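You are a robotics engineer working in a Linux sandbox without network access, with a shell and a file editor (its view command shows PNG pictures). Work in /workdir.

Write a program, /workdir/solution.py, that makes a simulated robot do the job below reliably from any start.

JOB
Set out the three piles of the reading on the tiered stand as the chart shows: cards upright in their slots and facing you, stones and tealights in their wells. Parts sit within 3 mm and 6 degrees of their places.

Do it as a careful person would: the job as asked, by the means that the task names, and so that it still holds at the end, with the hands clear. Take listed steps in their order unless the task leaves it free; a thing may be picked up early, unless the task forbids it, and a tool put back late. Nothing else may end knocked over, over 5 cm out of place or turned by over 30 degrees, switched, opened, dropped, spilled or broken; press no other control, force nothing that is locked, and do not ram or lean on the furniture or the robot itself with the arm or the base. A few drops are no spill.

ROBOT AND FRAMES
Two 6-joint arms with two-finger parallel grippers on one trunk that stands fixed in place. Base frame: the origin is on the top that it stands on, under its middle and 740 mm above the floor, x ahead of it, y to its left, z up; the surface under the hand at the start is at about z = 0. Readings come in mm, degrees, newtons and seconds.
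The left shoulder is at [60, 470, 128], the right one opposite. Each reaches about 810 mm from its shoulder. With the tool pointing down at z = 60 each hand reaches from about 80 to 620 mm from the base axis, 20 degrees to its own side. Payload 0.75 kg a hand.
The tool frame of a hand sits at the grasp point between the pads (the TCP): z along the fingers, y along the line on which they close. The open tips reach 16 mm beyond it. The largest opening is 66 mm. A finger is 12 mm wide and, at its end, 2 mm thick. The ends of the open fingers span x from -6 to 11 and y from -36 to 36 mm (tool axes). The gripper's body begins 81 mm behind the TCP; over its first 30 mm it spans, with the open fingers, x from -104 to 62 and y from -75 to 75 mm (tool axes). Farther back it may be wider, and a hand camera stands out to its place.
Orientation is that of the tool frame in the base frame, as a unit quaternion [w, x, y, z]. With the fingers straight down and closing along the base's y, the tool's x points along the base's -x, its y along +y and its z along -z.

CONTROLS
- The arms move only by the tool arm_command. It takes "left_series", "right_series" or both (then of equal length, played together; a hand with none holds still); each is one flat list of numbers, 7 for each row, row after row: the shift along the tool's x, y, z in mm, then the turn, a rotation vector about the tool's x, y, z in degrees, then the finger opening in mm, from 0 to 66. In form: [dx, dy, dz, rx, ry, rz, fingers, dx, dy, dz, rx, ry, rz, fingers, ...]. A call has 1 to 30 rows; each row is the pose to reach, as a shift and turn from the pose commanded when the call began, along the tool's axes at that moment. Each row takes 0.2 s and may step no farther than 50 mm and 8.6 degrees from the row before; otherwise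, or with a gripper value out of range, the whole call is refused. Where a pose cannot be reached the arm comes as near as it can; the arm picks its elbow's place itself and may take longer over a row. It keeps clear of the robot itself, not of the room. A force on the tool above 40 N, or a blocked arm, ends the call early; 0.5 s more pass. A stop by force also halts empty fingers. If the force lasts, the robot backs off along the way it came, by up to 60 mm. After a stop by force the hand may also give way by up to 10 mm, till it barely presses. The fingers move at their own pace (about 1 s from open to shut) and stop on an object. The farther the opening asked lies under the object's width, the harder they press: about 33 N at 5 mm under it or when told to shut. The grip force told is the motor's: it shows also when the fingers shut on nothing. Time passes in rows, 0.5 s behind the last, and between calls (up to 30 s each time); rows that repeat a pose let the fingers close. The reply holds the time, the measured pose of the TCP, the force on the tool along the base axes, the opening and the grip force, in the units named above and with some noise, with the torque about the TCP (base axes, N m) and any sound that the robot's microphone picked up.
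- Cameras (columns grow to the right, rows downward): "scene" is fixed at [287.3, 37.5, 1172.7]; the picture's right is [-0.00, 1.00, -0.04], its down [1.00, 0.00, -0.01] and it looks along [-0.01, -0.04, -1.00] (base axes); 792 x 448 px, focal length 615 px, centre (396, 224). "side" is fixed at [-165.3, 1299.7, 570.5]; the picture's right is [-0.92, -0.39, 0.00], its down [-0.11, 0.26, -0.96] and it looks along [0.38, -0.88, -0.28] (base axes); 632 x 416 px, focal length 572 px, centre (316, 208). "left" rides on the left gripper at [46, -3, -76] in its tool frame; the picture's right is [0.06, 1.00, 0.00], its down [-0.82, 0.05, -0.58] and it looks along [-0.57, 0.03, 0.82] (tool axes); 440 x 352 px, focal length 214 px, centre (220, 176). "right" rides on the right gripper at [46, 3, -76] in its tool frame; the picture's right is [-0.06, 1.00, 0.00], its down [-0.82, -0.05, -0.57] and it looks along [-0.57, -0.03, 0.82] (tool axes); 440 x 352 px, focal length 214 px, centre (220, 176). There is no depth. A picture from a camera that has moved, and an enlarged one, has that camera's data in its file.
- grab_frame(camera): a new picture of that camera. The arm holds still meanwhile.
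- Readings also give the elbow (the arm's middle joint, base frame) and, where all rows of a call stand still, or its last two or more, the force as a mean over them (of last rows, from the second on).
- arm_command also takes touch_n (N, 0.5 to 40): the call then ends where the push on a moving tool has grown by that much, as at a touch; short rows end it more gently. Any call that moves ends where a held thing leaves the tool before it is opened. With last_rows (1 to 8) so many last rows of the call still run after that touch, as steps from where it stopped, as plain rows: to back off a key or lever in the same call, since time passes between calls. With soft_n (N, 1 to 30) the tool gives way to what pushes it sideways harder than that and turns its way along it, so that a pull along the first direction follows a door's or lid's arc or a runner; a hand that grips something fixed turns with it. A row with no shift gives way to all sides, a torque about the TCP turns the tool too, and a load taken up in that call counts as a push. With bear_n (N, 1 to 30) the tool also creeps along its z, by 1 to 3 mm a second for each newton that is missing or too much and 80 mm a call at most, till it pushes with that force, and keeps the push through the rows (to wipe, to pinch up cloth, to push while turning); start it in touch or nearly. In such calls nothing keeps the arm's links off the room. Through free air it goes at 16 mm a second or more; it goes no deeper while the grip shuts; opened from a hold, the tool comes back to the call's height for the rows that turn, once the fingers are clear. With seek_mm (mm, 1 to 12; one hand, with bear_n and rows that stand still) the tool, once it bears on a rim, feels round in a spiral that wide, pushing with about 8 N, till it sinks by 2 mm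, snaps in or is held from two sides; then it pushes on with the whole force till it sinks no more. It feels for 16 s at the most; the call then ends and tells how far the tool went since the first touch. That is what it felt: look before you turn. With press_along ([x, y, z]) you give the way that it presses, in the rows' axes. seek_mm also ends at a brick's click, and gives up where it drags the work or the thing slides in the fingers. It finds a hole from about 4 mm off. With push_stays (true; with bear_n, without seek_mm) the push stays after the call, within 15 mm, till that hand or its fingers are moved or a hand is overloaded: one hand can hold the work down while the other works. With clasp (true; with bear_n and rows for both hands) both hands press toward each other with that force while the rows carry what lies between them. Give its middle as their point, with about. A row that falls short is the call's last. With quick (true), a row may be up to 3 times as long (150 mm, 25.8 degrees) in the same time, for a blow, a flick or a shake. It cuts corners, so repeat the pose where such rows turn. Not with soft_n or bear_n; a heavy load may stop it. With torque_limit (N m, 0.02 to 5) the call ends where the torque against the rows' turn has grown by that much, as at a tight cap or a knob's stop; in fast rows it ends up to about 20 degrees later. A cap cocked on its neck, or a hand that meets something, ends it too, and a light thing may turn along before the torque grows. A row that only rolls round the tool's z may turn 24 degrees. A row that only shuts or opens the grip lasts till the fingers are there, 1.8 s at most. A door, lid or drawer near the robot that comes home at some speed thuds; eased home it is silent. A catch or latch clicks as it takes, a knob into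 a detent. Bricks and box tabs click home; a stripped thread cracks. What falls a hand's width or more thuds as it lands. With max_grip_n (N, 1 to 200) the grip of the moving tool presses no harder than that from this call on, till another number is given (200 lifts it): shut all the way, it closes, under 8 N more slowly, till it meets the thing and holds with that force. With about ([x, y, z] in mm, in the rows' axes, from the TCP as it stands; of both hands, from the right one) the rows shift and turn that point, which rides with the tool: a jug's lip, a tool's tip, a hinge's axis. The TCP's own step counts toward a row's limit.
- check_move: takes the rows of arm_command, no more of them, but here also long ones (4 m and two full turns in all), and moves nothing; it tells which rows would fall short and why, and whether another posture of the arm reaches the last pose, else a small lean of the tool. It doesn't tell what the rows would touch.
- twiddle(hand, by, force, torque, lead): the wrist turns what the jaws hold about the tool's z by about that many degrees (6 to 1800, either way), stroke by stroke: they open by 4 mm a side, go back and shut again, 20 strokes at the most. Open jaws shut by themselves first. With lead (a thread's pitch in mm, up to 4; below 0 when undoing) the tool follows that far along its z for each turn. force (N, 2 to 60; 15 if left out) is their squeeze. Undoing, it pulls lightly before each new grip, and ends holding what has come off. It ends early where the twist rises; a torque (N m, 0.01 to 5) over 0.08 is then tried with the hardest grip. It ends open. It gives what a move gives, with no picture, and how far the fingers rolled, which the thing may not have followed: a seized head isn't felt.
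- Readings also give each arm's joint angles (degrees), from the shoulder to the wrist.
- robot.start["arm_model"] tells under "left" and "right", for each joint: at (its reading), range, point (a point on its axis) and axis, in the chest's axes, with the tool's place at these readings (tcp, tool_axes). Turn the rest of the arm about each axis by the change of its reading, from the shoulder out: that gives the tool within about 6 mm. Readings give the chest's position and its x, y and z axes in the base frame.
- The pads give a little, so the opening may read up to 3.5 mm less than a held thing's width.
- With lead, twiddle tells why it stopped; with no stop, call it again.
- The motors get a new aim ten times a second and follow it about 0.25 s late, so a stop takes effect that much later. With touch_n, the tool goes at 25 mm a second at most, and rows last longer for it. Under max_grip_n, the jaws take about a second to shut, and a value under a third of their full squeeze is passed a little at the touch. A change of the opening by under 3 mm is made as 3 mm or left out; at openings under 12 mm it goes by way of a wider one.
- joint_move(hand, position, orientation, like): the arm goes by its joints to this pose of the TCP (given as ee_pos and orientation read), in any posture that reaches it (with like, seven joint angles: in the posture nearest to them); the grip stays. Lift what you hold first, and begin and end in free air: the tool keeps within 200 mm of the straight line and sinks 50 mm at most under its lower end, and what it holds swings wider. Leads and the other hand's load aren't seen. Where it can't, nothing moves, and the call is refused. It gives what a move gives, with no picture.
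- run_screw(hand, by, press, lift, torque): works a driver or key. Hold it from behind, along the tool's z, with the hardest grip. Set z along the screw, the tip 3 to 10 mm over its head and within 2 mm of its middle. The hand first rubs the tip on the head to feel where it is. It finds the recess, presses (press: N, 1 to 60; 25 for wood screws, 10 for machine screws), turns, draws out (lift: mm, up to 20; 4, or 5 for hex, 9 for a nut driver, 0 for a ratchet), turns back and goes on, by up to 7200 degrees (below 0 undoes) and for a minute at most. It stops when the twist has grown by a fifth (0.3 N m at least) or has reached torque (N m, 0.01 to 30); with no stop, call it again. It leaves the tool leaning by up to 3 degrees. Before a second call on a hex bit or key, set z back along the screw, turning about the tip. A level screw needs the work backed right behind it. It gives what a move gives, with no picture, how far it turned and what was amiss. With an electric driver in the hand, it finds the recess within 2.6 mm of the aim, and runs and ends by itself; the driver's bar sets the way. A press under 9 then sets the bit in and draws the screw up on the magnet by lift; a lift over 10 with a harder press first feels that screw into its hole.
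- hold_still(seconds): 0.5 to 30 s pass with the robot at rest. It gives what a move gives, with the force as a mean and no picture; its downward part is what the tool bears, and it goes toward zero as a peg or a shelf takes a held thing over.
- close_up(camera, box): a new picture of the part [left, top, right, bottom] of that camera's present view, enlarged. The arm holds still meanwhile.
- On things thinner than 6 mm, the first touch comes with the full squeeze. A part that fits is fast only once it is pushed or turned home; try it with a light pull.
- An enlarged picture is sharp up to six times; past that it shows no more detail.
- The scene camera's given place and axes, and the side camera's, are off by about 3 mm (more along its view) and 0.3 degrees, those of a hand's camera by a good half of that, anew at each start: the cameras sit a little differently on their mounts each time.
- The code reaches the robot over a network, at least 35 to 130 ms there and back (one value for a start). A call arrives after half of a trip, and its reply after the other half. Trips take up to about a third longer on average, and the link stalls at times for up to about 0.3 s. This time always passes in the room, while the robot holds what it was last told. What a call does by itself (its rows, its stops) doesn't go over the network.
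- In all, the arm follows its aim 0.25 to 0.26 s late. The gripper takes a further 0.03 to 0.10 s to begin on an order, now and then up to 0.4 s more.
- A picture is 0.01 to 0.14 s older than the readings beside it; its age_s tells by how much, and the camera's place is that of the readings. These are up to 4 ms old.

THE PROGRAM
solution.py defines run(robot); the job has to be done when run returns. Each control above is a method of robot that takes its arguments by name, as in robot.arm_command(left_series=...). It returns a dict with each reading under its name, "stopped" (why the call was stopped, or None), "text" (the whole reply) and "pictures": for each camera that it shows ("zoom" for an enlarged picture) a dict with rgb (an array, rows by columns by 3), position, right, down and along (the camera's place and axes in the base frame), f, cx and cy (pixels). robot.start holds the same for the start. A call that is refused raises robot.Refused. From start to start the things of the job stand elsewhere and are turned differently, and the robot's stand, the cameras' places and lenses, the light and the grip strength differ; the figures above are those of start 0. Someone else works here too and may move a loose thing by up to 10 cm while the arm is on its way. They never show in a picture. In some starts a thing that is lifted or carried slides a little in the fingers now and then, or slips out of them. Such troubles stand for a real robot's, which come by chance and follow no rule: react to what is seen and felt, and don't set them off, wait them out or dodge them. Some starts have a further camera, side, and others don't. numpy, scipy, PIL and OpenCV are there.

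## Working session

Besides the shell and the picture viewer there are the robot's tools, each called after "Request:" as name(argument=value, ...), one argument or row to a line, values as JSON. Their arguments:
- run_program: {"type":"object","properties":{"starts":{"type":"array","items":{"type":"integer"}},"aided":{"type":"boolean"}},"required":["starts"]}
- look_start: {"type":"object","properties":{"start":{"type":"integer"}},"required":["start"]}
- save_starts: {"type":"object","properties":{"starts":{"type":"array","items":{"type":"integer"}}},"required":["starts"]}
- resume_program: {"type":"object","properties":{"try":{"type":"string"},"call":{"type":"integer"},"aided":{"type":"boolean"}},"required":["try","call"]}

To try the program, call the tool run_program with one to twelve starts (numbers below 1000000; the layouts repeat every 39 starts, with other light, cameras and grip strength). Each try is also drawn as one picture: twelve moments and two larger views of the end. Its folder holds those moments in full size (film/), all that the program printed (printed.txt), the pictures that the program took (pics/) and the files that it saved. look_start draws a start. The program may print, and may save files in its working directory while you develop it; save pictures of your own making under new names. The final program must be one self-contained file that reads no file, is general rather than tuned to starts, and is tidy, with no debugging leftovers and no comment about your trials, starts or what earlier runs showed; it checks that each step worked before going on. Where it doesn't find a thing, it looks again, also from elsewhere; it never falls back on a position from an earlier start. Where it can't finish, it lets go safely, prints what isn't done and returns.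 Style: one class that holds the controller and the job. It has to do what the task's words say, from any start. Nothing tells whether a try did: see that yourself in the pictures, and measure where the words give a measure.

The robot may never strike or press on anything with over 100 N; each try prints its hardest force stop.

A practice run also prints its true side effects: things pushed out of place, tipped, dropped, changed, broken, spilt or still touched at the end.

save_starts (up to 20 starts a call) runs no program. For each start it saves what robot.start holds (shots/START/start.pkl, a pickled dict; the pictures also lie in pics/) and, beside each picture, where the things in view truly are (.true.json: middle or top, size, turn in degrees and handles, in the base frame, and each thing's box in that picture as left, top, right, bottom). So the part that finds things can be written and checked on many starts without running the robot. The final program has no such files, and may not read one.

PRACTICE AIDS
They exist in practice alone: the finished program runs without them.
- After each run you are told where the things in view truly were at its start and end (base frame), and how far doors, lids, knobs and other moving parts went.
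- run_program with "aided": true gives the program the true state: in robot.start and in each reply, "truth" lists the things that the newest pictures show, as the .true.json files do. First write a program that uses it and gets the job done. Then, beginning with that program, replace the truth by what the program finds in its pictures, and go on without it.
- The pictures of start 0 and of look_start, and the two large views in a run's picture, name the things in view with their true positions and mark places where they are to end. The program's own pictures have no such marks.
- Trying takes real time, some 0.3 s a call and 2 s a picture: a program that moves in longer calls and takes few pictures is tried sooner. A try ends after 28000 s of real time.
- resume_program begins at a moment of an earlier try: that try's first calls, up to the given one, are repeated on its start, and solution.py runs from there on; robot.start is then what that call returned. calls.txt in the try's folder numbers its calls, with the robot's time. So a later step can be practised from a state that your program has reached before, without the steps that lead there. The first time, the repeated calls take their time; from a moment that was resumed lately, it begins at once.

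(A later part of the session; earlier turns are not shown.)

```bash
cd /workdir; ls; wc -l src/*.py; cat b.sh; cat dev/ed.py; diff -r src /tmp/src_028 && echo same
```

```text
__pycache__
b.sh
dev
pics
runs
shots
solution.py
src
start0
view
   348 src/a_geom.py
   250 src/b_edges.py
   403 src/c_find.py
   330 src/d_motion.py
   546 src/e_look.py
   447 src/f_handle.py
   150 src/g_job.py
  2474 total
#!/bin/bash
cd /workdir; cat src/[a-z]_*.py > solution.py
if [ -n "$1" ]; then cat dev/dbg.py dev/$1.py >> solution.py; fi
python3 -m py_compile solution.py && wc -l solution.py
A='/workdir/src/a_geom.py';B='/workdir/src/b_edges.py';C='/workdir/src/c_find.py';D='/workdir/src/d_motion.py';E='/workdir/src/e_look.py';F='/workdir/src/f_handle.py';G='/workdir/src/g_job.py';DBG='/workdir/dev/dbg.py'
def sub(f,a,b):
    s=open(f).read(); assert s.count(a)==1,(f,a,s.count(a)); open(f,'w').write(s.replace(a,b))
def between(f,a,b,new):
    s=open(f).read(); assert s.count(a)==1,(f,a,s.count(a)); i=s.index(a); j=len(s) if b is None else s.index(b,i+1); open(f,'w').write(s[:i]+new+s[j:])
same
```

```bash
cd /workdir; cat src/a_geom.py
```

```text
"""Set out a three-pile card reading on the tiered stand, as its chart shows.

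Lengths are in mm and angles in degrees.  A pose is a 4 x 4 matrix in the base
frame.  Joint angles run from the shoulder to the tool and are the true ones,
that is, the readings plus the offsets found by looking at the stand.
"""

from functools import partial
from itertools import product
from types import SimpleNamespace as Record

import cv2
import numpy as np
from scipy.linalg import block_diag
from scipy.optimize import least_squares, linear_sum_assignment
from scipy.sparse.csgraph import dijkstra
from scipy.spatial.transform import Rotation

# The stand and the mat that bears it and the card holders, in their own frame:
# origin on the table under the stand's middle.
MAT_TOP, MAT_FRONT, MAT_BACK, MAT_HALF_WIDTH = 9.0, -121.0, 164.0, 410.0
FELT_FRONT, FELT_BACK = -115.0, 160.0
STAND_FRONT, STAND_BACK, STAND_HALF_WIDTH = -102.9, 103.1, 182.7
TRAY_TOP = 27.0
STEP_START, STEP_DEPTH = -24.0, 42.0
STEP_TOPS, STEP_NAMES = (33.0, 58.0, 83.0), ("low", "middle", "top")
PILE_YS = (118.0, 0.0, -118.0)
SLOT_HALF_LENGTH, SLOT_DEPTH = 50.0, 16.0
WELL_X = -64.7
WELLS = {"stone": Record(y=31.0, radius=15.2, depth=8.0),
         "tealight": Record(y=-26.9, radius=20.8, depth=5.0)}

# The loose things, in their own frames: origin in the middle of the foot.
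CARD_WIDTH, CARD_HEIGHT = 97.0, 142.0
RACK_FLOOR, RACK_DEPTH = 11.0, 18.0
PRINT_SCALE = np.array([1.0, 0.99, 0.99])
HALF_SIZES = {"card": (0.5, CARD_WIDTH / 2, CARD_HEIGHT / 2),
              "stone": (14.5, 14.5, 21.0), "tealight": (19.5, 19.5, 7.5)}
# Radius and height of the rings that outline a stone, and the wax of a tealight.
PROFILES = {"stone": [(13.1, 0), (14.1, 1.5), (14.4, 6), (14.6, 14), (14.6, 21), (13.4, 27),
                      (12.1, 32), (9.0, 37), (6.3, 40.5), (3.5, 42)],
            "tealight": [(18.2, 14.3)]}
# Redness and blueness, against the grey mat, of the parts and of what lies around them.
PART_COLOURS = {("green", "stone"): (-0.39, -0.33), ("pink", "stone"): (0.18, 0.02),
                ("blue", "stone"): (-0.12, 0.55), ("yellow", "tealight"): (0.13, -1.07),
                ("teal", "tealight"): (-0.91, -0.04), ("pink", "tealight"): (0.62, 0.30)}
OTHER_COLOURS = [(0.0, 0.0), (0.08, -0.15), (0.16, -0.31), (0.34, -0.41), (0.3, -0.25),
                 (0.55, -0.45), (0.2, -0.5)]
BACK_COLOUR, BACK_COLOUR_SPREAD = (-0.09, -0.44), (0.16, 0.28)

# The chart, in its own frame: origin in the middle of its lower edge.
CHART_WIDTH, CHART_HEIGHT, CHART_LEAN = 421.0, 302.0, 30.2
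CHART_COLUMNS, CHART_ROWS = (117.5, 1.0, -115.5), (89.8, 157.5, 225.1)
THUMBNAIL_SIZE = np.array([0.0, 42.8, 63.3])
CHART_SPOTS = {"stone": (-2.0, 36.0), "tealight": (-57.0, 36.0)}

# The arms.
UPPER_ARM, ELBOW_SET, FOREARM, HAND = 305.94, 11.31, 300.0, 199.75
JOINT_LOW = np.array([-120.0, -70.0, 30.0, -150.0, 12.0, -168.0])
JOINT_HIGH = np.array([120.0, 64.0, 160.0, 150.0, 116.0, 168.0])
WIDEST = 66.0
UP = np.array([0.0, 0.0, 1.0])
TURNED_OVER = np.diag([-1.0, -1.0, 1.0, 1.0])


class Trouble(Exception):
    """A step did not work out."""


class Jam(Trouble):
    """A thing is stuck fast."""


# --------------------------------------------------------------------------
# Frames

def turn(axis, angle):
    """Rotation matrices about the x (0), y (1) or z (2) axis."""
    angle = np.radians(angle)
    matrix = np.zeros(np.shape(angle) + (3, 3))
    i, j = (axis + 1) % 3, (axis + 2) % 3
    matrix[..., axis, axis] = 1
    matrix[..., i, i] = matrix[..., j, j] = np.cos(angle)
    matrix[..., j, i] = np.sin(angle)
    matrix[..., i, j] = -np.sin(angle)
    return matrix


def heading(pose):
    return np.degrees(np.arctan2(pose[1, 0], pose[0, 0]))


def rotation(vector):
    return Rotation.from_rotvec(vector, degrees=True).as_matrix()


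def rotation_vector(matrix):
    return Rotation.from_matrix(matrix).as_rotvec(degrees=True)


def frame(origin=(0, 0, 0), axes=np.eye(3)):
    origin, axes = np.asarray(origin, float), np.asarray(axes, float)
    pose = np.zeros(np.broadcast_shapes(origin.shape[:-1], axes.shape[:-2]) + (4, 4))
    pose[..., :3, :3], pose[..., :3, 3], pose[..., 3, 3] = axes, origin, 1
    return pose


def invert(pose):
    return np.linalg.inv(pose)


def place(pose, points):
    """Points of a pose's frame, in the frame that the pose is given in."""
    return np.asarray(points, float) @ pose[:3, :3].T + pose[:3, 3]


def shifted(pose, shift):
    return frame(pose[..., :3, 3] + shift, pose[..., :3, :3])


def nudged(pose, change):
    """A pose shifted and turned along its own axes by six numbers."""
    return pose @ frame(change[:3], rotation(change[3:]))


def difference(pose, other):
    """The six numbers by which pose is nudged to give other."""
    step = invert(pose) @ other
    return np.r_[step[:3, 3], rotation_vector(step[:3, :3])]


def unit(vectors):
    vectors = np.asarray(vectors, float)
    return vectors / (np.linalg.norm(vectors, axis=-1, keepdims=True) + 1e-12)


def angle_between(a, b):
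    return np.degrees(np.arccos(np.clip((unit(a) * unit(b)).sum(-1), -1, 1)))


def swing(a, b):
    """The least rotation that takes direction a to direction b."""
    return rotation(unit(np.cross(a, b)) * angle_between(a, b)[..., None])


def fan(axis):
    """Directions about an axis, the nearest to it first."""
    spread = [slant * axes[:, 0] - UP for slant in (0.35, 0.7, 1.1)
              for axes in turn(2, np.arange(0, 360, 45))]
    return np.array([-UP] + spread) @ swing(-UP, axis).T


def pointing_down(yaw, tilt=0.0):
    """Tool axes for fingers that point down, tilted about their closing line."""
    return turn(2, yaw) @ turn(1, 180.0 + np.asarray(tilt))


# --------------------------------------------------------------------------
# Arm kinematics

def linkage(shoulder, q):
    """Elbow, wrist and tool pose for joint angles of shape (..., 6)."""
    base = turn(2, q[..., 0])
    elbow = shoulder + UPPER_ARM * (base @ turn(1, q[..., 1] + ELBOW_SET))[..., 2]
    forearm = base @ turn(1, q[..., 1] + q[..., 2] - 90)
    wrist = elbow + FOREARM * forearm[..., 0]
    axes = forearm @ turn(0, q[..., 3]) @ turn(1, q[..., 4] + 90) @ turn(2, q[..., 5])
    return elbow, wrist, frame(wrist + HAND * axes[..., 2], axes)


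def forward(shoulder, q):
    return linkage(shoulder, q)[2]


def inverse(shoulder, tool):
    """Joint angles, elbow up and wrist bent down, for tool poses."""
    reach = tool[..., :3, 3] - HAND * tool[..., :3, 2] - shoulder
    out, up = np.hypot(reach[..., 0], reach[..., 1]), reach[..., 2]
    span = np.hypot(out, up)
    cosine = (UPPER_ARM ** 2 + span ** 2 - FOREARM ** 2) / (2 * UPPER_ARM * span)
    upper = np.arctan2(out, up) - np.arccos(np.clip(cosine, -1, 1))
    dip = np.degrees(np.arctan2(UPPER_ARM * np.cos(upper) - up, out - UPPER_ARM * np.sin(upper)))
    base = np.degrees(np.arctan2(reach[..., 1], reach[..., 0]))
    lift = np.degrees(upper) - ELBOW_SET
    hand = np.swapaxes(turn(2, base) @ turn(1, dip), -1, -2) @ tool[..., :3, :3] @ turn(1, -90.0)
    wrist = np.degrees([np.arctan2(hand[..., 1, 0], -hand[..., 2, 0]),
                        np.arccos(np.clip(hand[..., 0, 0], -1, 1)),
                        np.arctan2(hand[..., 0, 1], hand[..., 0, 2])])
    return np.stack([base, lift, dip + 90 - lift, *wrist], axis=-1)


def in_range(q):
    return ((q >= JOINT_LOW) & (q <= JOINT_HIGH)).all(-1)


def shoulder_load(q):
    """Gravity's torque on the shoulder, as a share of that at full stretch."""
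    upper = np.sin(np.radians(q[..., 1] + ELBOW_SET))
    lower = np.cos(np.radians(q[..., 1] + q[..., 2] - 90))
    hand = forward(np.zeros(3), q * [0, 1, 1, 1, 1, 1])[..., 0, 2]
    return 0.585 * upper + 0.355 * lower + 0.06 * hand


def joint_loads(q):
    """Gravity's torque on each joint, as a share of its most, less its usual share."""
    roll, pitch = np.radians(q[..., 3]), np.radians(q[..., 4])
    dip = np.radians(q[..., 1] + q[..., 2] - 90)
    loads = np.zeros(q.shape)
    loads[..., 1] = shoulder_load(q) - 0.7
    loads[..., 2] = np.cos(dip) - 0.8
    loads[..., 3] = -np.cos(dip) * np.sin(roll) * np.sin(pitch)
    loads[..., 4] = np.cos(dip) * np.cos(roll) * np.cos(pitch) - np.sin(dip) * np.sin(pitch)
    return loads


def droop(q):
    """How far each joint comes to rest from its command, friction aside."""
    sag = np.zeros(q.shape)
    sag[..., 1] = 1.6 * shoulder_load(q) + 0.08
    sag[..., 2] = 0.5
    sag[..., 4] = 0.1
    return sag


def friction(q):
    """How far each joint trails its command."""
    lag = np.zeros(q.shape) + [0.3, 0.0, 0.38, 0.11, 0.11, 0.18]
    lag[..., 1] = 0.15 + 0.75 * np.abs(shoulder_load(q))
    return lag


# --------------------------------------------------------------------------
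# Bodies: the robot is a set of balls (x, y, z, radius), the room a set of solids.

def gripper_balls(width, padding=0.0):
    """The fingers, and the body of the gripper grown by padding."""
    fingers, body = [], [(53, 0, -78, 15), (-5, 0, -112, 32), (-42, 0, -112, 22),
                         (0, 0, -150, 30), (0, 0, -195, 34)]
    for side in (-1, 1):
        for z in (14.5, 10, 4, -4, -14, -27, -42, -58):
            back = min(16 - z, 56)
            radius, half = max(1.5, 1 + 0.195 * back), 6 + 0.3 * back
            fingers += [(x + 1, side * (width / 2 + radius), z, radius)
                        for x in (radius - half, 0, half - radius)]
        body += [(x, side * y, -84, 16) for x in (-8, 8) for y in (12, 37, 62)]
        body += [(x, side * 12, z, 13) for x in (-95, -66) for z in (-101, -124)]
    return np.vstack([fingers, np.add(body, [0, 0, 0, padding])])


def thing_balls(kind):
    if kind == "card":
        across = np.linspace(-0.5, 0.5, 8) * (CARD_WIDTH - 2)
        return np.array([(0, y, z, 1) for y in across
                         for z in np.linspace(1, CARD_HEIGHT - 1, 11)
                         if z < 2 or abs(y) == across[-1]])
    if kind == "stone":
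        return np.array([(0, 0, 13, 14.5), (0, 0, 29, 13)], float)
    around = np.radians(np.arange(0, 360, 45))
    return np.array([(12 * np.cos(a), 12 * np.sin(a), 7.5, 7.5) for a in around])


def moved_balls(pose, balls):
    return np.c_[place(pose, balls[:, :3]), balls[:, 3]]


def arm_balls(shoulder, q, hand_balls):
    """All balls of an arm for joint angles of shape (n, 6), as (n, balls, 4)."""
    elbow, wrist, tool = linkage(shoulder, q)
    along = np.linspace(0, 1, 7)[:-1, None]
    corner = shoulder + FOREARM * (turn(2, q[:, 0]) @ turn(1, q[:, 1]))[..., 2]
    centres = [hand_balls[:, :3] @ np.swapaxes(tool[:, :3, :3], 1, 2) + tool[:, None, :3, 3],
               elbow[:, None] + along * (wrist - elbow)[:, None], corner[:, None],
               elbow[:, None] + along[1:4] * (shoulder - elbow)[:, None]]
    radii = np.r_[hand_balls[:, 3], [36] * 6, 56, [36] * 3]
    centres = np.concatenate(centres, axis=1)
    return np.dstack([centres, np.broadcast_to(radii, centres.shape[:2])])


def solid(pose, low, high, round_=False):
    """A box, or the cylinder within it, by two corners in a pose's frame."""
    low, high = np.asarray(low, float), np.asarray(high, float)
    return Record(pose=pose @ frame((low + high) / 2), half=(high - low) / 2, round=round_)


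def thing_solid(kind, pose, slack=0.0):
    x, y, z = HALF_SIZES[kind]
    return solid(pose, (-x - slack, -y - slack, 0), (x + slack, y + slack, 2 * z + slack),
                 kind != "card")


def stand_solids(stand):
    solids = [solid(stand, (STAND_FRONT, -STAND_HALF_WIDTH, -20),
                    (STEP_START, STAND_HALF_WIDTH, TRAY_TOP))]
    for i, top in enumerate(STEP_TOPS):
        solids.append(solid(stand, (STEP_START + i * STEP_DEPTH, -STAND_HALF_WIDTH, -20),
                            (STEP_START + (i + 1) * STEP_DEPTH, STAND_HALF_WIDTH, top)))
    return solids


def clearance(balls, solids):
    """The least gap to any solid, for each set in balls of shape (n, balls, 4)."""
    gap = np.full(len(balls), 1e3)
    centres, radii = balls[..., :3], balls[..., 3]
    low, high = centres.min((0, 1)), centres.max((0, 1))
    for body in solids:
        extent = np.abs(body.pose[:3, :3]) @ body.half + 80
        if (body.pose[:3, 3] + extent < low).any() or (body.pose[:3, 3] - extent > high).any():
            continue
        x, y, z = np.moveaxis(np.abs((centres - body.pose[:3, 3]) @ body.pose[:3, :3]), -1, 0)
        if body.round:
            out = [np.hypot(x, y) - body.half[0], z - body.half[2]]
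        else:
            out = [x - body.half[0], y - body.half[1], z - body.half[2]]
        outside = np.sqrt(sum(np.maximum(part, 0) ** 2 for part in out))
        inside = np.minimum(np.maximum.reduce(out), 0)
        gap = np.minimum(gap, (outside + inside - radii).min(1))
    return gap


def ball_clearance(balls, others):
    """The least gap to the big balls of another arm."""
    mine, others = balls[:, balls[0, :, 3] > 10], others[others[:, 3] > 4]
    squares = ((mine[..., :3] ** 2).sum(-1)[..., None] + (others[:, :3] ** 2).sum(-1)
               - 2 * mine[..., :3] @ others[:, :3].T)
    return (np.sqrt(np.maximum(squares, 0)) - mine[..., 3:] - others[:, 3]).min((1, 2))


def hidden(eye, points, solids, balls=()):
    """Which points a solid or a ball hides from the eye."""
    result = np.zeros(len(points), bool)
    for body in solids:
        local = invert(body.pose)
        start = place(local, points)
        ray = place(local, eye) - start + 1e-9
        half = np.where(body.half > 3, body.half - 2, body.half)
        a, b = (-half - start) / ray, (half - start) / ray
        enter, leave = np.minimum(a, b).max(1), np.maximum(a, b).min(1)
        result |= (enter < leave) & (leave > 0) & (enter < 1)
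    if len(balls):
        centres, radii = balls[:, :3] - eye, 1.35 * balls[:, 3] + 1
        ahead = np.linalg.norm(centres, axis=1) > radii + 2
        centres, radii = centres[ahead], radii[ahead]
        length = np.linalg.norm(points - eye, axis=1, keepdims=True)
        along = (points - eye) @ centres.T / length
        near = (centres ** 2).sum(1) - along ** 2 < radii ** 2
        result |= (near & (along > 0) & (along < length)).any(1)
    return result
```

```bash
cd /workdir; cat src/d_motion.py
```

```text
# --------------------------------------------------------------------------
# The controller and the job

# What is unknown about an arm, and by how much: joint offsets, shoulder place,
# camera mount (shift, turn) and how the joints give under their load.
UNKNOWNS = np.r_[1.5, 1.5, 1.5, 3, 3, 3, 8, 8, 4, 1.5, 1.5, 1.5, 0.2, 0.2, 0.2,
                 0.01, 0.35, 0.3, 0.2, 0.2, 0.01]
# Lines of sight of a hand's camera, in tool axes: over the open fingers, and between them.
SIGHTS = unit([(-0.16, 0.0, 1.0), (-0.36, 0.0, 1.0)])
# Seen from aslant, a card seems this much nearer along its width than it is.
SIDE_VIEW_BIAS = 0.8
# Rough mm of hand travel for a degree of each joint.
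TRAVEL = np.array([8.0, 8.0, 6.0, 4.0, 4.0, 3.0])
# Handling: the middle of the pads in the tool's frame, where they take a thing,
# how far the fingers open beyond it, and how high it is lifted.
PAD, FINGERTIP = np.array([1.0, 0.0, 8.0]), 16.0
GRIP_HEIGHT = {"card": CARD_HEIGHT - 14, "stone": 21.0, "tealight": 15.0}
OPEN_WIDTHS = {"card": 16.0, "stone": 44.0, "tealight": 54.0}
LET_GO_WIDTHS = {"card": 18.0, "stone": 40.0, "tealight": 50.0}
PICK_RISE, PUT_RISE = 45.0, 28.0
HAND_OVER_WIDTH = 26.0
# Where else to try, ahead and to the left, when a thing comes down on the rim of its place.
SEARCH = [(0, 0), (0, 0), (2, 0), (-2, 0), (0, 2.5), (0, -2.5), (2, 3), (-2, -3), (2, -3), (-2, 3),
          (3.5, 0), (-3.5, 0)]
# The most tilt that a thing shows when it sits in its place.
SEATED_TILTS = {"card": 1.3, "stone": 9.0, "tealight": 4.5}
# Seconds within which a card that is not quite plumb sinks into a plain lean.
SETTLING_TIME = 210.0
# What it costs, in the planner's units, to set a thing down on the way.
STOPOVER_COST = 7.0


class Reading:
    """Drives both arms and lays out the reading."""

    def __init__(self, robot):
        self.robot = robot
        self.arms = [self.new_arm(name, side) for name, side in (("left", 1), ("right", -1))]
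        self.stand = self.chart = self.scene_pose = self.landmarks = None
        self.things, self.racks, self.greys = [], [], {}
        self.surveyed = False
        self.random = np.random.default_rng(0)
        self.take(robot.start)
        for arm in self.arms:
            arm.mount = invert(arm.read) @ given_pose(robot.start["pictures"][arm.name])
            arm.asked = min(max(arm.width, 0.0), WIDEST)

    def new_arm(self, name, side):
        start = self.robot.start
        shoulder = np.add(start["chest position"], start["arm_model"][name]["point"][1])
        return Record(name=name, side=side, base=shoulder, shoulder=shoulder, held=None,
                      error=np.zeros(len(UNKNOWNS)), sightings=[], command=None,
                      goal=None, lean=np.zeros(6), adrift=True)

    def other(self, arm):
        return self.arms[arm is self.arms[0]]

    # ---- readings

    def take(self, reply):
        """Keep the readings of a reply."""
        self.time = reply["t"]
        for arm in self.arms:
            if arm.name + "_ee_pos" in reply:
                w, x, y, z = reply[arm.name + "_orientation"]
                arm.read = frame(reply[arm.name + "_ee_pos"],
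                                 Rotation.from_quat([x, y, z, w]).as_matrix())
                arm.joints = reply[arm.name + "_joint angles"]
                arm.width, arm.squeeze = reply[arm.name + "_width"], reply[arm.name + "_grip_force"]
            self.correct(arm)
        return reply

    def correct(self, arm):
        """Work out an arm's true angles and tool pose from its readings."""
        arm.read_q = inverse(arm.base, arm.read)
        arm.shoulder = arm.base + arm.error[6:9]
        arm.q = arm.read_q + self.offsets(arm.error, arm.read_q)
        arm.tool = forward(arm.shoulder, arm.q)

    @staticmethod
    def offsets(error, q):
        return error[:6] + error[15:] * joint_loads(q)

    def camera_pose(self, arm, error, read_q):
        tool = forward(arm.base + error[6:9], read_q + self.offsets(error, read_q))
        return tool @ nudged(arm.mount, error[9:15])

    # ---- the room

    def hand_balls(self, arm, width=None):
        balls = gripper_balls(arm.width if width is None else width, 6.0)
        if arm.held is None:
            return balls
        return np.vstack([balls, moved_balls(invert(arm.grip), thing_balls(arm.held.kind))])

    def balls_now(self, arm):
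        return arm_balls(arm.shoulder, arm.q[None], self.hand_balls(arm))[0]

    def furniture(self):
        """The solids that block a view."""
        solids = stand_solids(self.stand) if self.stand is not None else []
        if self.chart is not None:
            half = CHART_WIDTH / 2 + 2
            solids.append(solid(self.chart, (0, -half, -12), (12, half, CHART_HEIGHT + 2)))
        return solids + [solid(rack, (-10, -57, -10), (10, 57, RACK_DEPTH)) for rack in self.racks]

    def loose(self, skip=()):
        carried = [arm.held for arm in self.arms]
        return [thing_solid(thing.kind, thing.pose,
                            0.0 if thing.exact or thing.kind == "card" else 5.0)
                for thing in self.things
                if thing.pose is not None and not any(thing is s for s in (*skip, *carried))]

    def blockers(self, skip=()):
        return self.furniture() + self.loose(skip)

    def ground(self):
        """The table and the mat on it."""
        solids = [solid(frame(), (-400, -900, -99), (900, 900, 0))]
        if self.stand is not None:
            solids.append(solid(self.stand, (MAT_FRONT, -MAT_HALF_WIDTH, -9),
                                (MAT_BACK, MAT_HALF_WIDTH, MAT_TOP)))
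        return solids

    def obstacles(self, skip=()):
        world = frame()
        solids = [solid(world, (-52, -52, 0), (52, 52, 1200), True),
                  solid(world, (-400, -52, 0), (0, 52, 1200)),
                  solid(world, (725, -900, 0), (900, 900, 1200)),
                  solid(world, (-400, -900, 0), (900, -620, 1200)),
                  solid(world, (-400, 790, 0), (900, 900, 1200))]
        solids += [solid(frame(arm.shoulder * [1, 1, 0]), (-r, -r, 0), (r, r, top), True)
                   for arm in self.arms for r, top in ((112, 22), (62, 170))]
        return solids + self.ground() + self.blockers(skip) + self.unexplored(skip)

    def unexplored(self, wanted):
        """Room that counts as filled: the table's far ends, unless a wanted thing lies
        there, and wherever the chart and the cards may be while they are not yet found."""
        solids = []
        if self.chart is None:
            solids.append(solid(frame((490, 0, 0), turn(1, 25.0)), (0, -420, 0), (99, 420, 320)))
        if not self.surveyed:
            return solids + [solid(frame(), (150, -560, 0), (520, 560, 160))]
        for side in (-1, 1):
            end = solid(self.stand @ frame((160, side * 660, 0)), (-160, -140, 0), (160, 140, 72))
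            spots = [[(*thing.pose[:3, 3], 30)] for thing in wanted if thing.pose is not None]
            if not spots or clearance(np.array(spots), [end]).min() > 0:
                solids.append(end)
        return solids

    def gaps(self, arm, q, hand_balls, solids):
        """An arm's clearance from the solids and the other arm, at each row of angles."""
        balls, other = arm_balls(arm.shoulder, np.atleast_2d(q), hand_balls), self.other(arm)
        if other.held is not None:
            solids = solids + [thing_solid(other.held.kind, other.tool @ invert(other.grip))]
        return np.minimum(clearance(balls[:, :-3], solids),
                          ball_clearance(balls, self.balls_now(other)) - 8)

    # ---- moving

    def anchor(self, arm, rise=0.0):
        """Make the commanded pose known by naming one outright."""
        arm.adrift = False
        self.assume_command(arm)
        for lift in (rise, 0.0):
            pose = shifted(arm.command, lift * UP)
            x, y, z, w = Rotation.from_matrix(pose[:3, :3]).as_quat().tolist()
            try:
                self.take(self.robot.joint_move(hand=arm.name, position=pose[:3, 3].tolist(),
                                                orientation=[w, x, y, z], like=arm.joints))
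            except self.robot.Refused:
                continue
            arm.command, arm.goal = pose, arm.q
            return

    def assume_command(self, arm):
        arm.command = forward(arm.base, arm.read_q - droop(arm.q))
        arm.goal, arm.lean = arm.q, np.zeros(6)

    def send(self, arm, poses, widths=None):
        """Command some poses in one call."""
        rows = [[*difference(arm.command, pose), width]
                for pose, width in zip(poses, widths or [arm.asked] * len(poses))]
        reply = self.take(self.robot.arm_command(
            **{arm.name + "_series": np.round(rows, 4).ravel().tolist()}))
        arm.command = poses[-1]
        if reply["stopped"]:
            for each in self.arms:
                self.assume_command(each)
                each.adrift = True
            raise Trouble(f"the {arm.name} arm was {reply['stopped']}")

    def play(self, arm, path, width=None):
        """Run through rows of true angles, leading each joint by its droop and friction."""
        if arm.adrift:
            self.anchor(arm)
        arm.asked = arm.asked if width is None else float(width)
        poses = [arm.command]
        for q in path:
            arm.lean = np.clip(0.5 * arm.lean + (q - arm.goal) / 0.08, -1, 1)
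            arm.goal = q
            pose = forward(arm.base, q - self.offsets(arm.error, q - arm.error[:6]) - droop(q)
                           + friction(q) * arm.lean)
            step = difference(poses[-1], pose)
            parts = int(max(np.linalg.norm(step[:3]) / 49, np.linalg.norm(step[3:]) / 8.4)) + 1
            poses += [nudged(poses[-1], step * i / parts) for i in range(1, parts)] + [pose]
        for first in range(1, len(poses), 30):
            self.send(arm, poses[first:first + 30])

    @staticmethod
    def eased(length, pace):
        """Shares of a way for each row, starting and ending slowly."""
        rows = int(np.ceil(np.pi / 2 * length / pace)) + 1
        return (1 - np.cos(np.pi * np.arange(1, rows + 1) / rows)) / 2

    def route(self, arm, target, width, margin=14.0):
        """Way points in joint space that keep clear of everything."""
        hand, solids = self.hand_balls(arm, max(width, arm.width)), self.obstacles()
        ends = np.array([arm.q, target])
        nodes = [ends]
        tools = forward(arm.shoulder, ends)
        nodes += [inverse(arm.shoulder, shifted(tools, rise * UP)) for rise in (35, 80, 140)]
        blend = self.random.uniform(-0.1, 1.1, (90, 1))
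        nodes.append(ends[0] + blend * (ends[1] - ends[0]) + [0, -12, 0, 0, 0, 0]
                     + self.random.normal(size=(90, 6)) * [12, 14, 18, 10, 10, 10])
        nodes = np.vstack(nodes)
        usable = in_range(nodes) & (self.gaps(arm, nodes, hand, solids) > margin)
        usable[:2] = True
        nodes = nodes[usable]
        end_gaps = self.gaps(arm, ends, hand, solids)
        lengths = np.linalg.norm((nodes[:, None] - nodes) * TRAVEL, axis=-1)
        costs, checked = lengths + 120, np.zeros(lengths.shape, bool)
        for _ in range(250):
            _, before = dijkstra(costs, indices=1, return_predecessors=True)
            if before[0] < 0:
                break
            way = [0]
            while way[-1] != 1:
                way.append(before[way[-1]])
            for i, j in zip(way, way[1:]):
                if checked[i, j]:
                    continue
                q = np.linspace(nodes[i], nodes[j], int(lengths[i, j] / 14) + 2)
                away = np.linalg.norm((q[:, None] - ends) * TRAVEL, axis=-1)
                wanted = np.minimum(margin, (end_gaps - 2 + 0.1 * away).min(1))
                if (self.gaps(arm, q, hand, solids) < wanted).any():
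                    costs[i, j] = costs[j, i] = 0
                    break
                checked[i, j] = checked[j, i] = True
            else:
                return nodes[way]
        if margin > 8:
            return self.route(arm, target, width, margin - 3)
        raise Trouble(f"the {arm.name} arm finds no free way")

    def travel(self, arm, target, width=None):
        """Go through free air to these joint angles."""
        width = arm.asked if width is None else width
        way, path = self.route(arm, target, width), []
        for a, b in zip(way, way[1:]):
            poses = forward(arm.shoulder, np.linspace(a, b, 6))
            steps = np.array([difference(*pair) for pair in zip(poses, poses[1:])])
            length = max(np.linalg.norm(steps[:, :3], axis=1).sum(),
                         5.5 * np.linalg.norm(steps[:, 3:], axis=1).sum())
            path += list(a + self.eased(length, 44)[:, None] * (b - a))
        self.play(arm, path, width)
        if np.linalg.norm((arm.q - target) * TRAVEL) > 12:
            self.anchor(arm)
            self.play(arm, np.linspace(arm.q, target, 4)[1:])

    def line(self, arm, start, end, pace):
        """Rows of joint angles for a straight way between two tool poses."""
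        step = difference(start, end)
        length = max(np.linalg.norm(step[:3]), 3 * np.linalg.norm(step[3:]))
        return inverse(arm.shoulder, np.array([nudged(start, share * step)
                                               for share in self.eased(length, pace)]))

    def glide(self, arm, pose, pace=14.0, width=None):
        """Go straight to a tool pose."""
        self.play(arm, self.line(arm, forward(arm.shoulder, arm.goal), pose, pace), width)

    def shift(self, arm, step, aside=0.0):
        """Go straight on by a step from where the tool is, keeping its trim."""
        path = self.line(arm, arm.tool, shifted(arm.tool, step), 5.0)
        self.play(arm, path + arm.goal - arm.q + aside)

    @staticmethod
    def wrist_step(arm, pose, point, within):
        """A step of the joints that brings a point of the tool's frame plumb over where it is
        in that tool pose, or None if it is there.  The big joints stick and jump, so this is
        left to the wrist."""
        def misses(q):
            tool = forward(arm.shoulder, q)
            return np.r_[(place(tool, point) - place(pose, point))[:2] / within,
                         rotation_vector(tool[:3, :3] @ pose[:3, :3].T)[2] / 1.2]

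        miss = misses(arm.q)
        if np.linalg.norm(miss) < 1:
            return None
        slopes = np.transpose([misses(arm.q + d) - miss for d in 0.01 * np.eye(6)[3:]]) / 0.01
        step = np.linalg.solve(slopes.T @ slopes + 0.05 * np.eye(3), -slopes.T @ miss)
        return np.r_[0, 0, 0, np.clip(0.7 * step, -2, 2)]

    def trim(self, arm, pose, point, within=0.8):
        """Bring a point of the tool's frame plumb over where it is in that tool pose."""
        arm.goal = np.r_[arm.q[:3], arm.goal[3:]]
        for attempt in range(5):
            step = self.wrist_step(arm, pose, point, within * (1 + 0.15 * attempt))
            if step is None:
                break
            self.play(arm, [arm.goal + step])

    def set_fingers(self, arm, *widths):
        """Move the fingers to each of these openings in turn."""
        if arm.adrift:
            self.anchor(arm)
        arm.asked = widths[-1]
        self.send(arm, [arm.command] * (len(widths) + 1), [*widths, arm.asked])

    def relax(self, arm):
        """Stop pressing on whatever the hand touches."""
        arm.goal, arm.lean = arm.q, np.zeros(6)
        self.play(arm, [arm.goal])

    def park(self, arm):
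        rest = np.array([-8.0 * arm.side, -28, 105, 0, 100, -8.0 * arm.side])
        if np.abs(arm.q - rest).max() > 6:
            self.travel(arm, rest)
```

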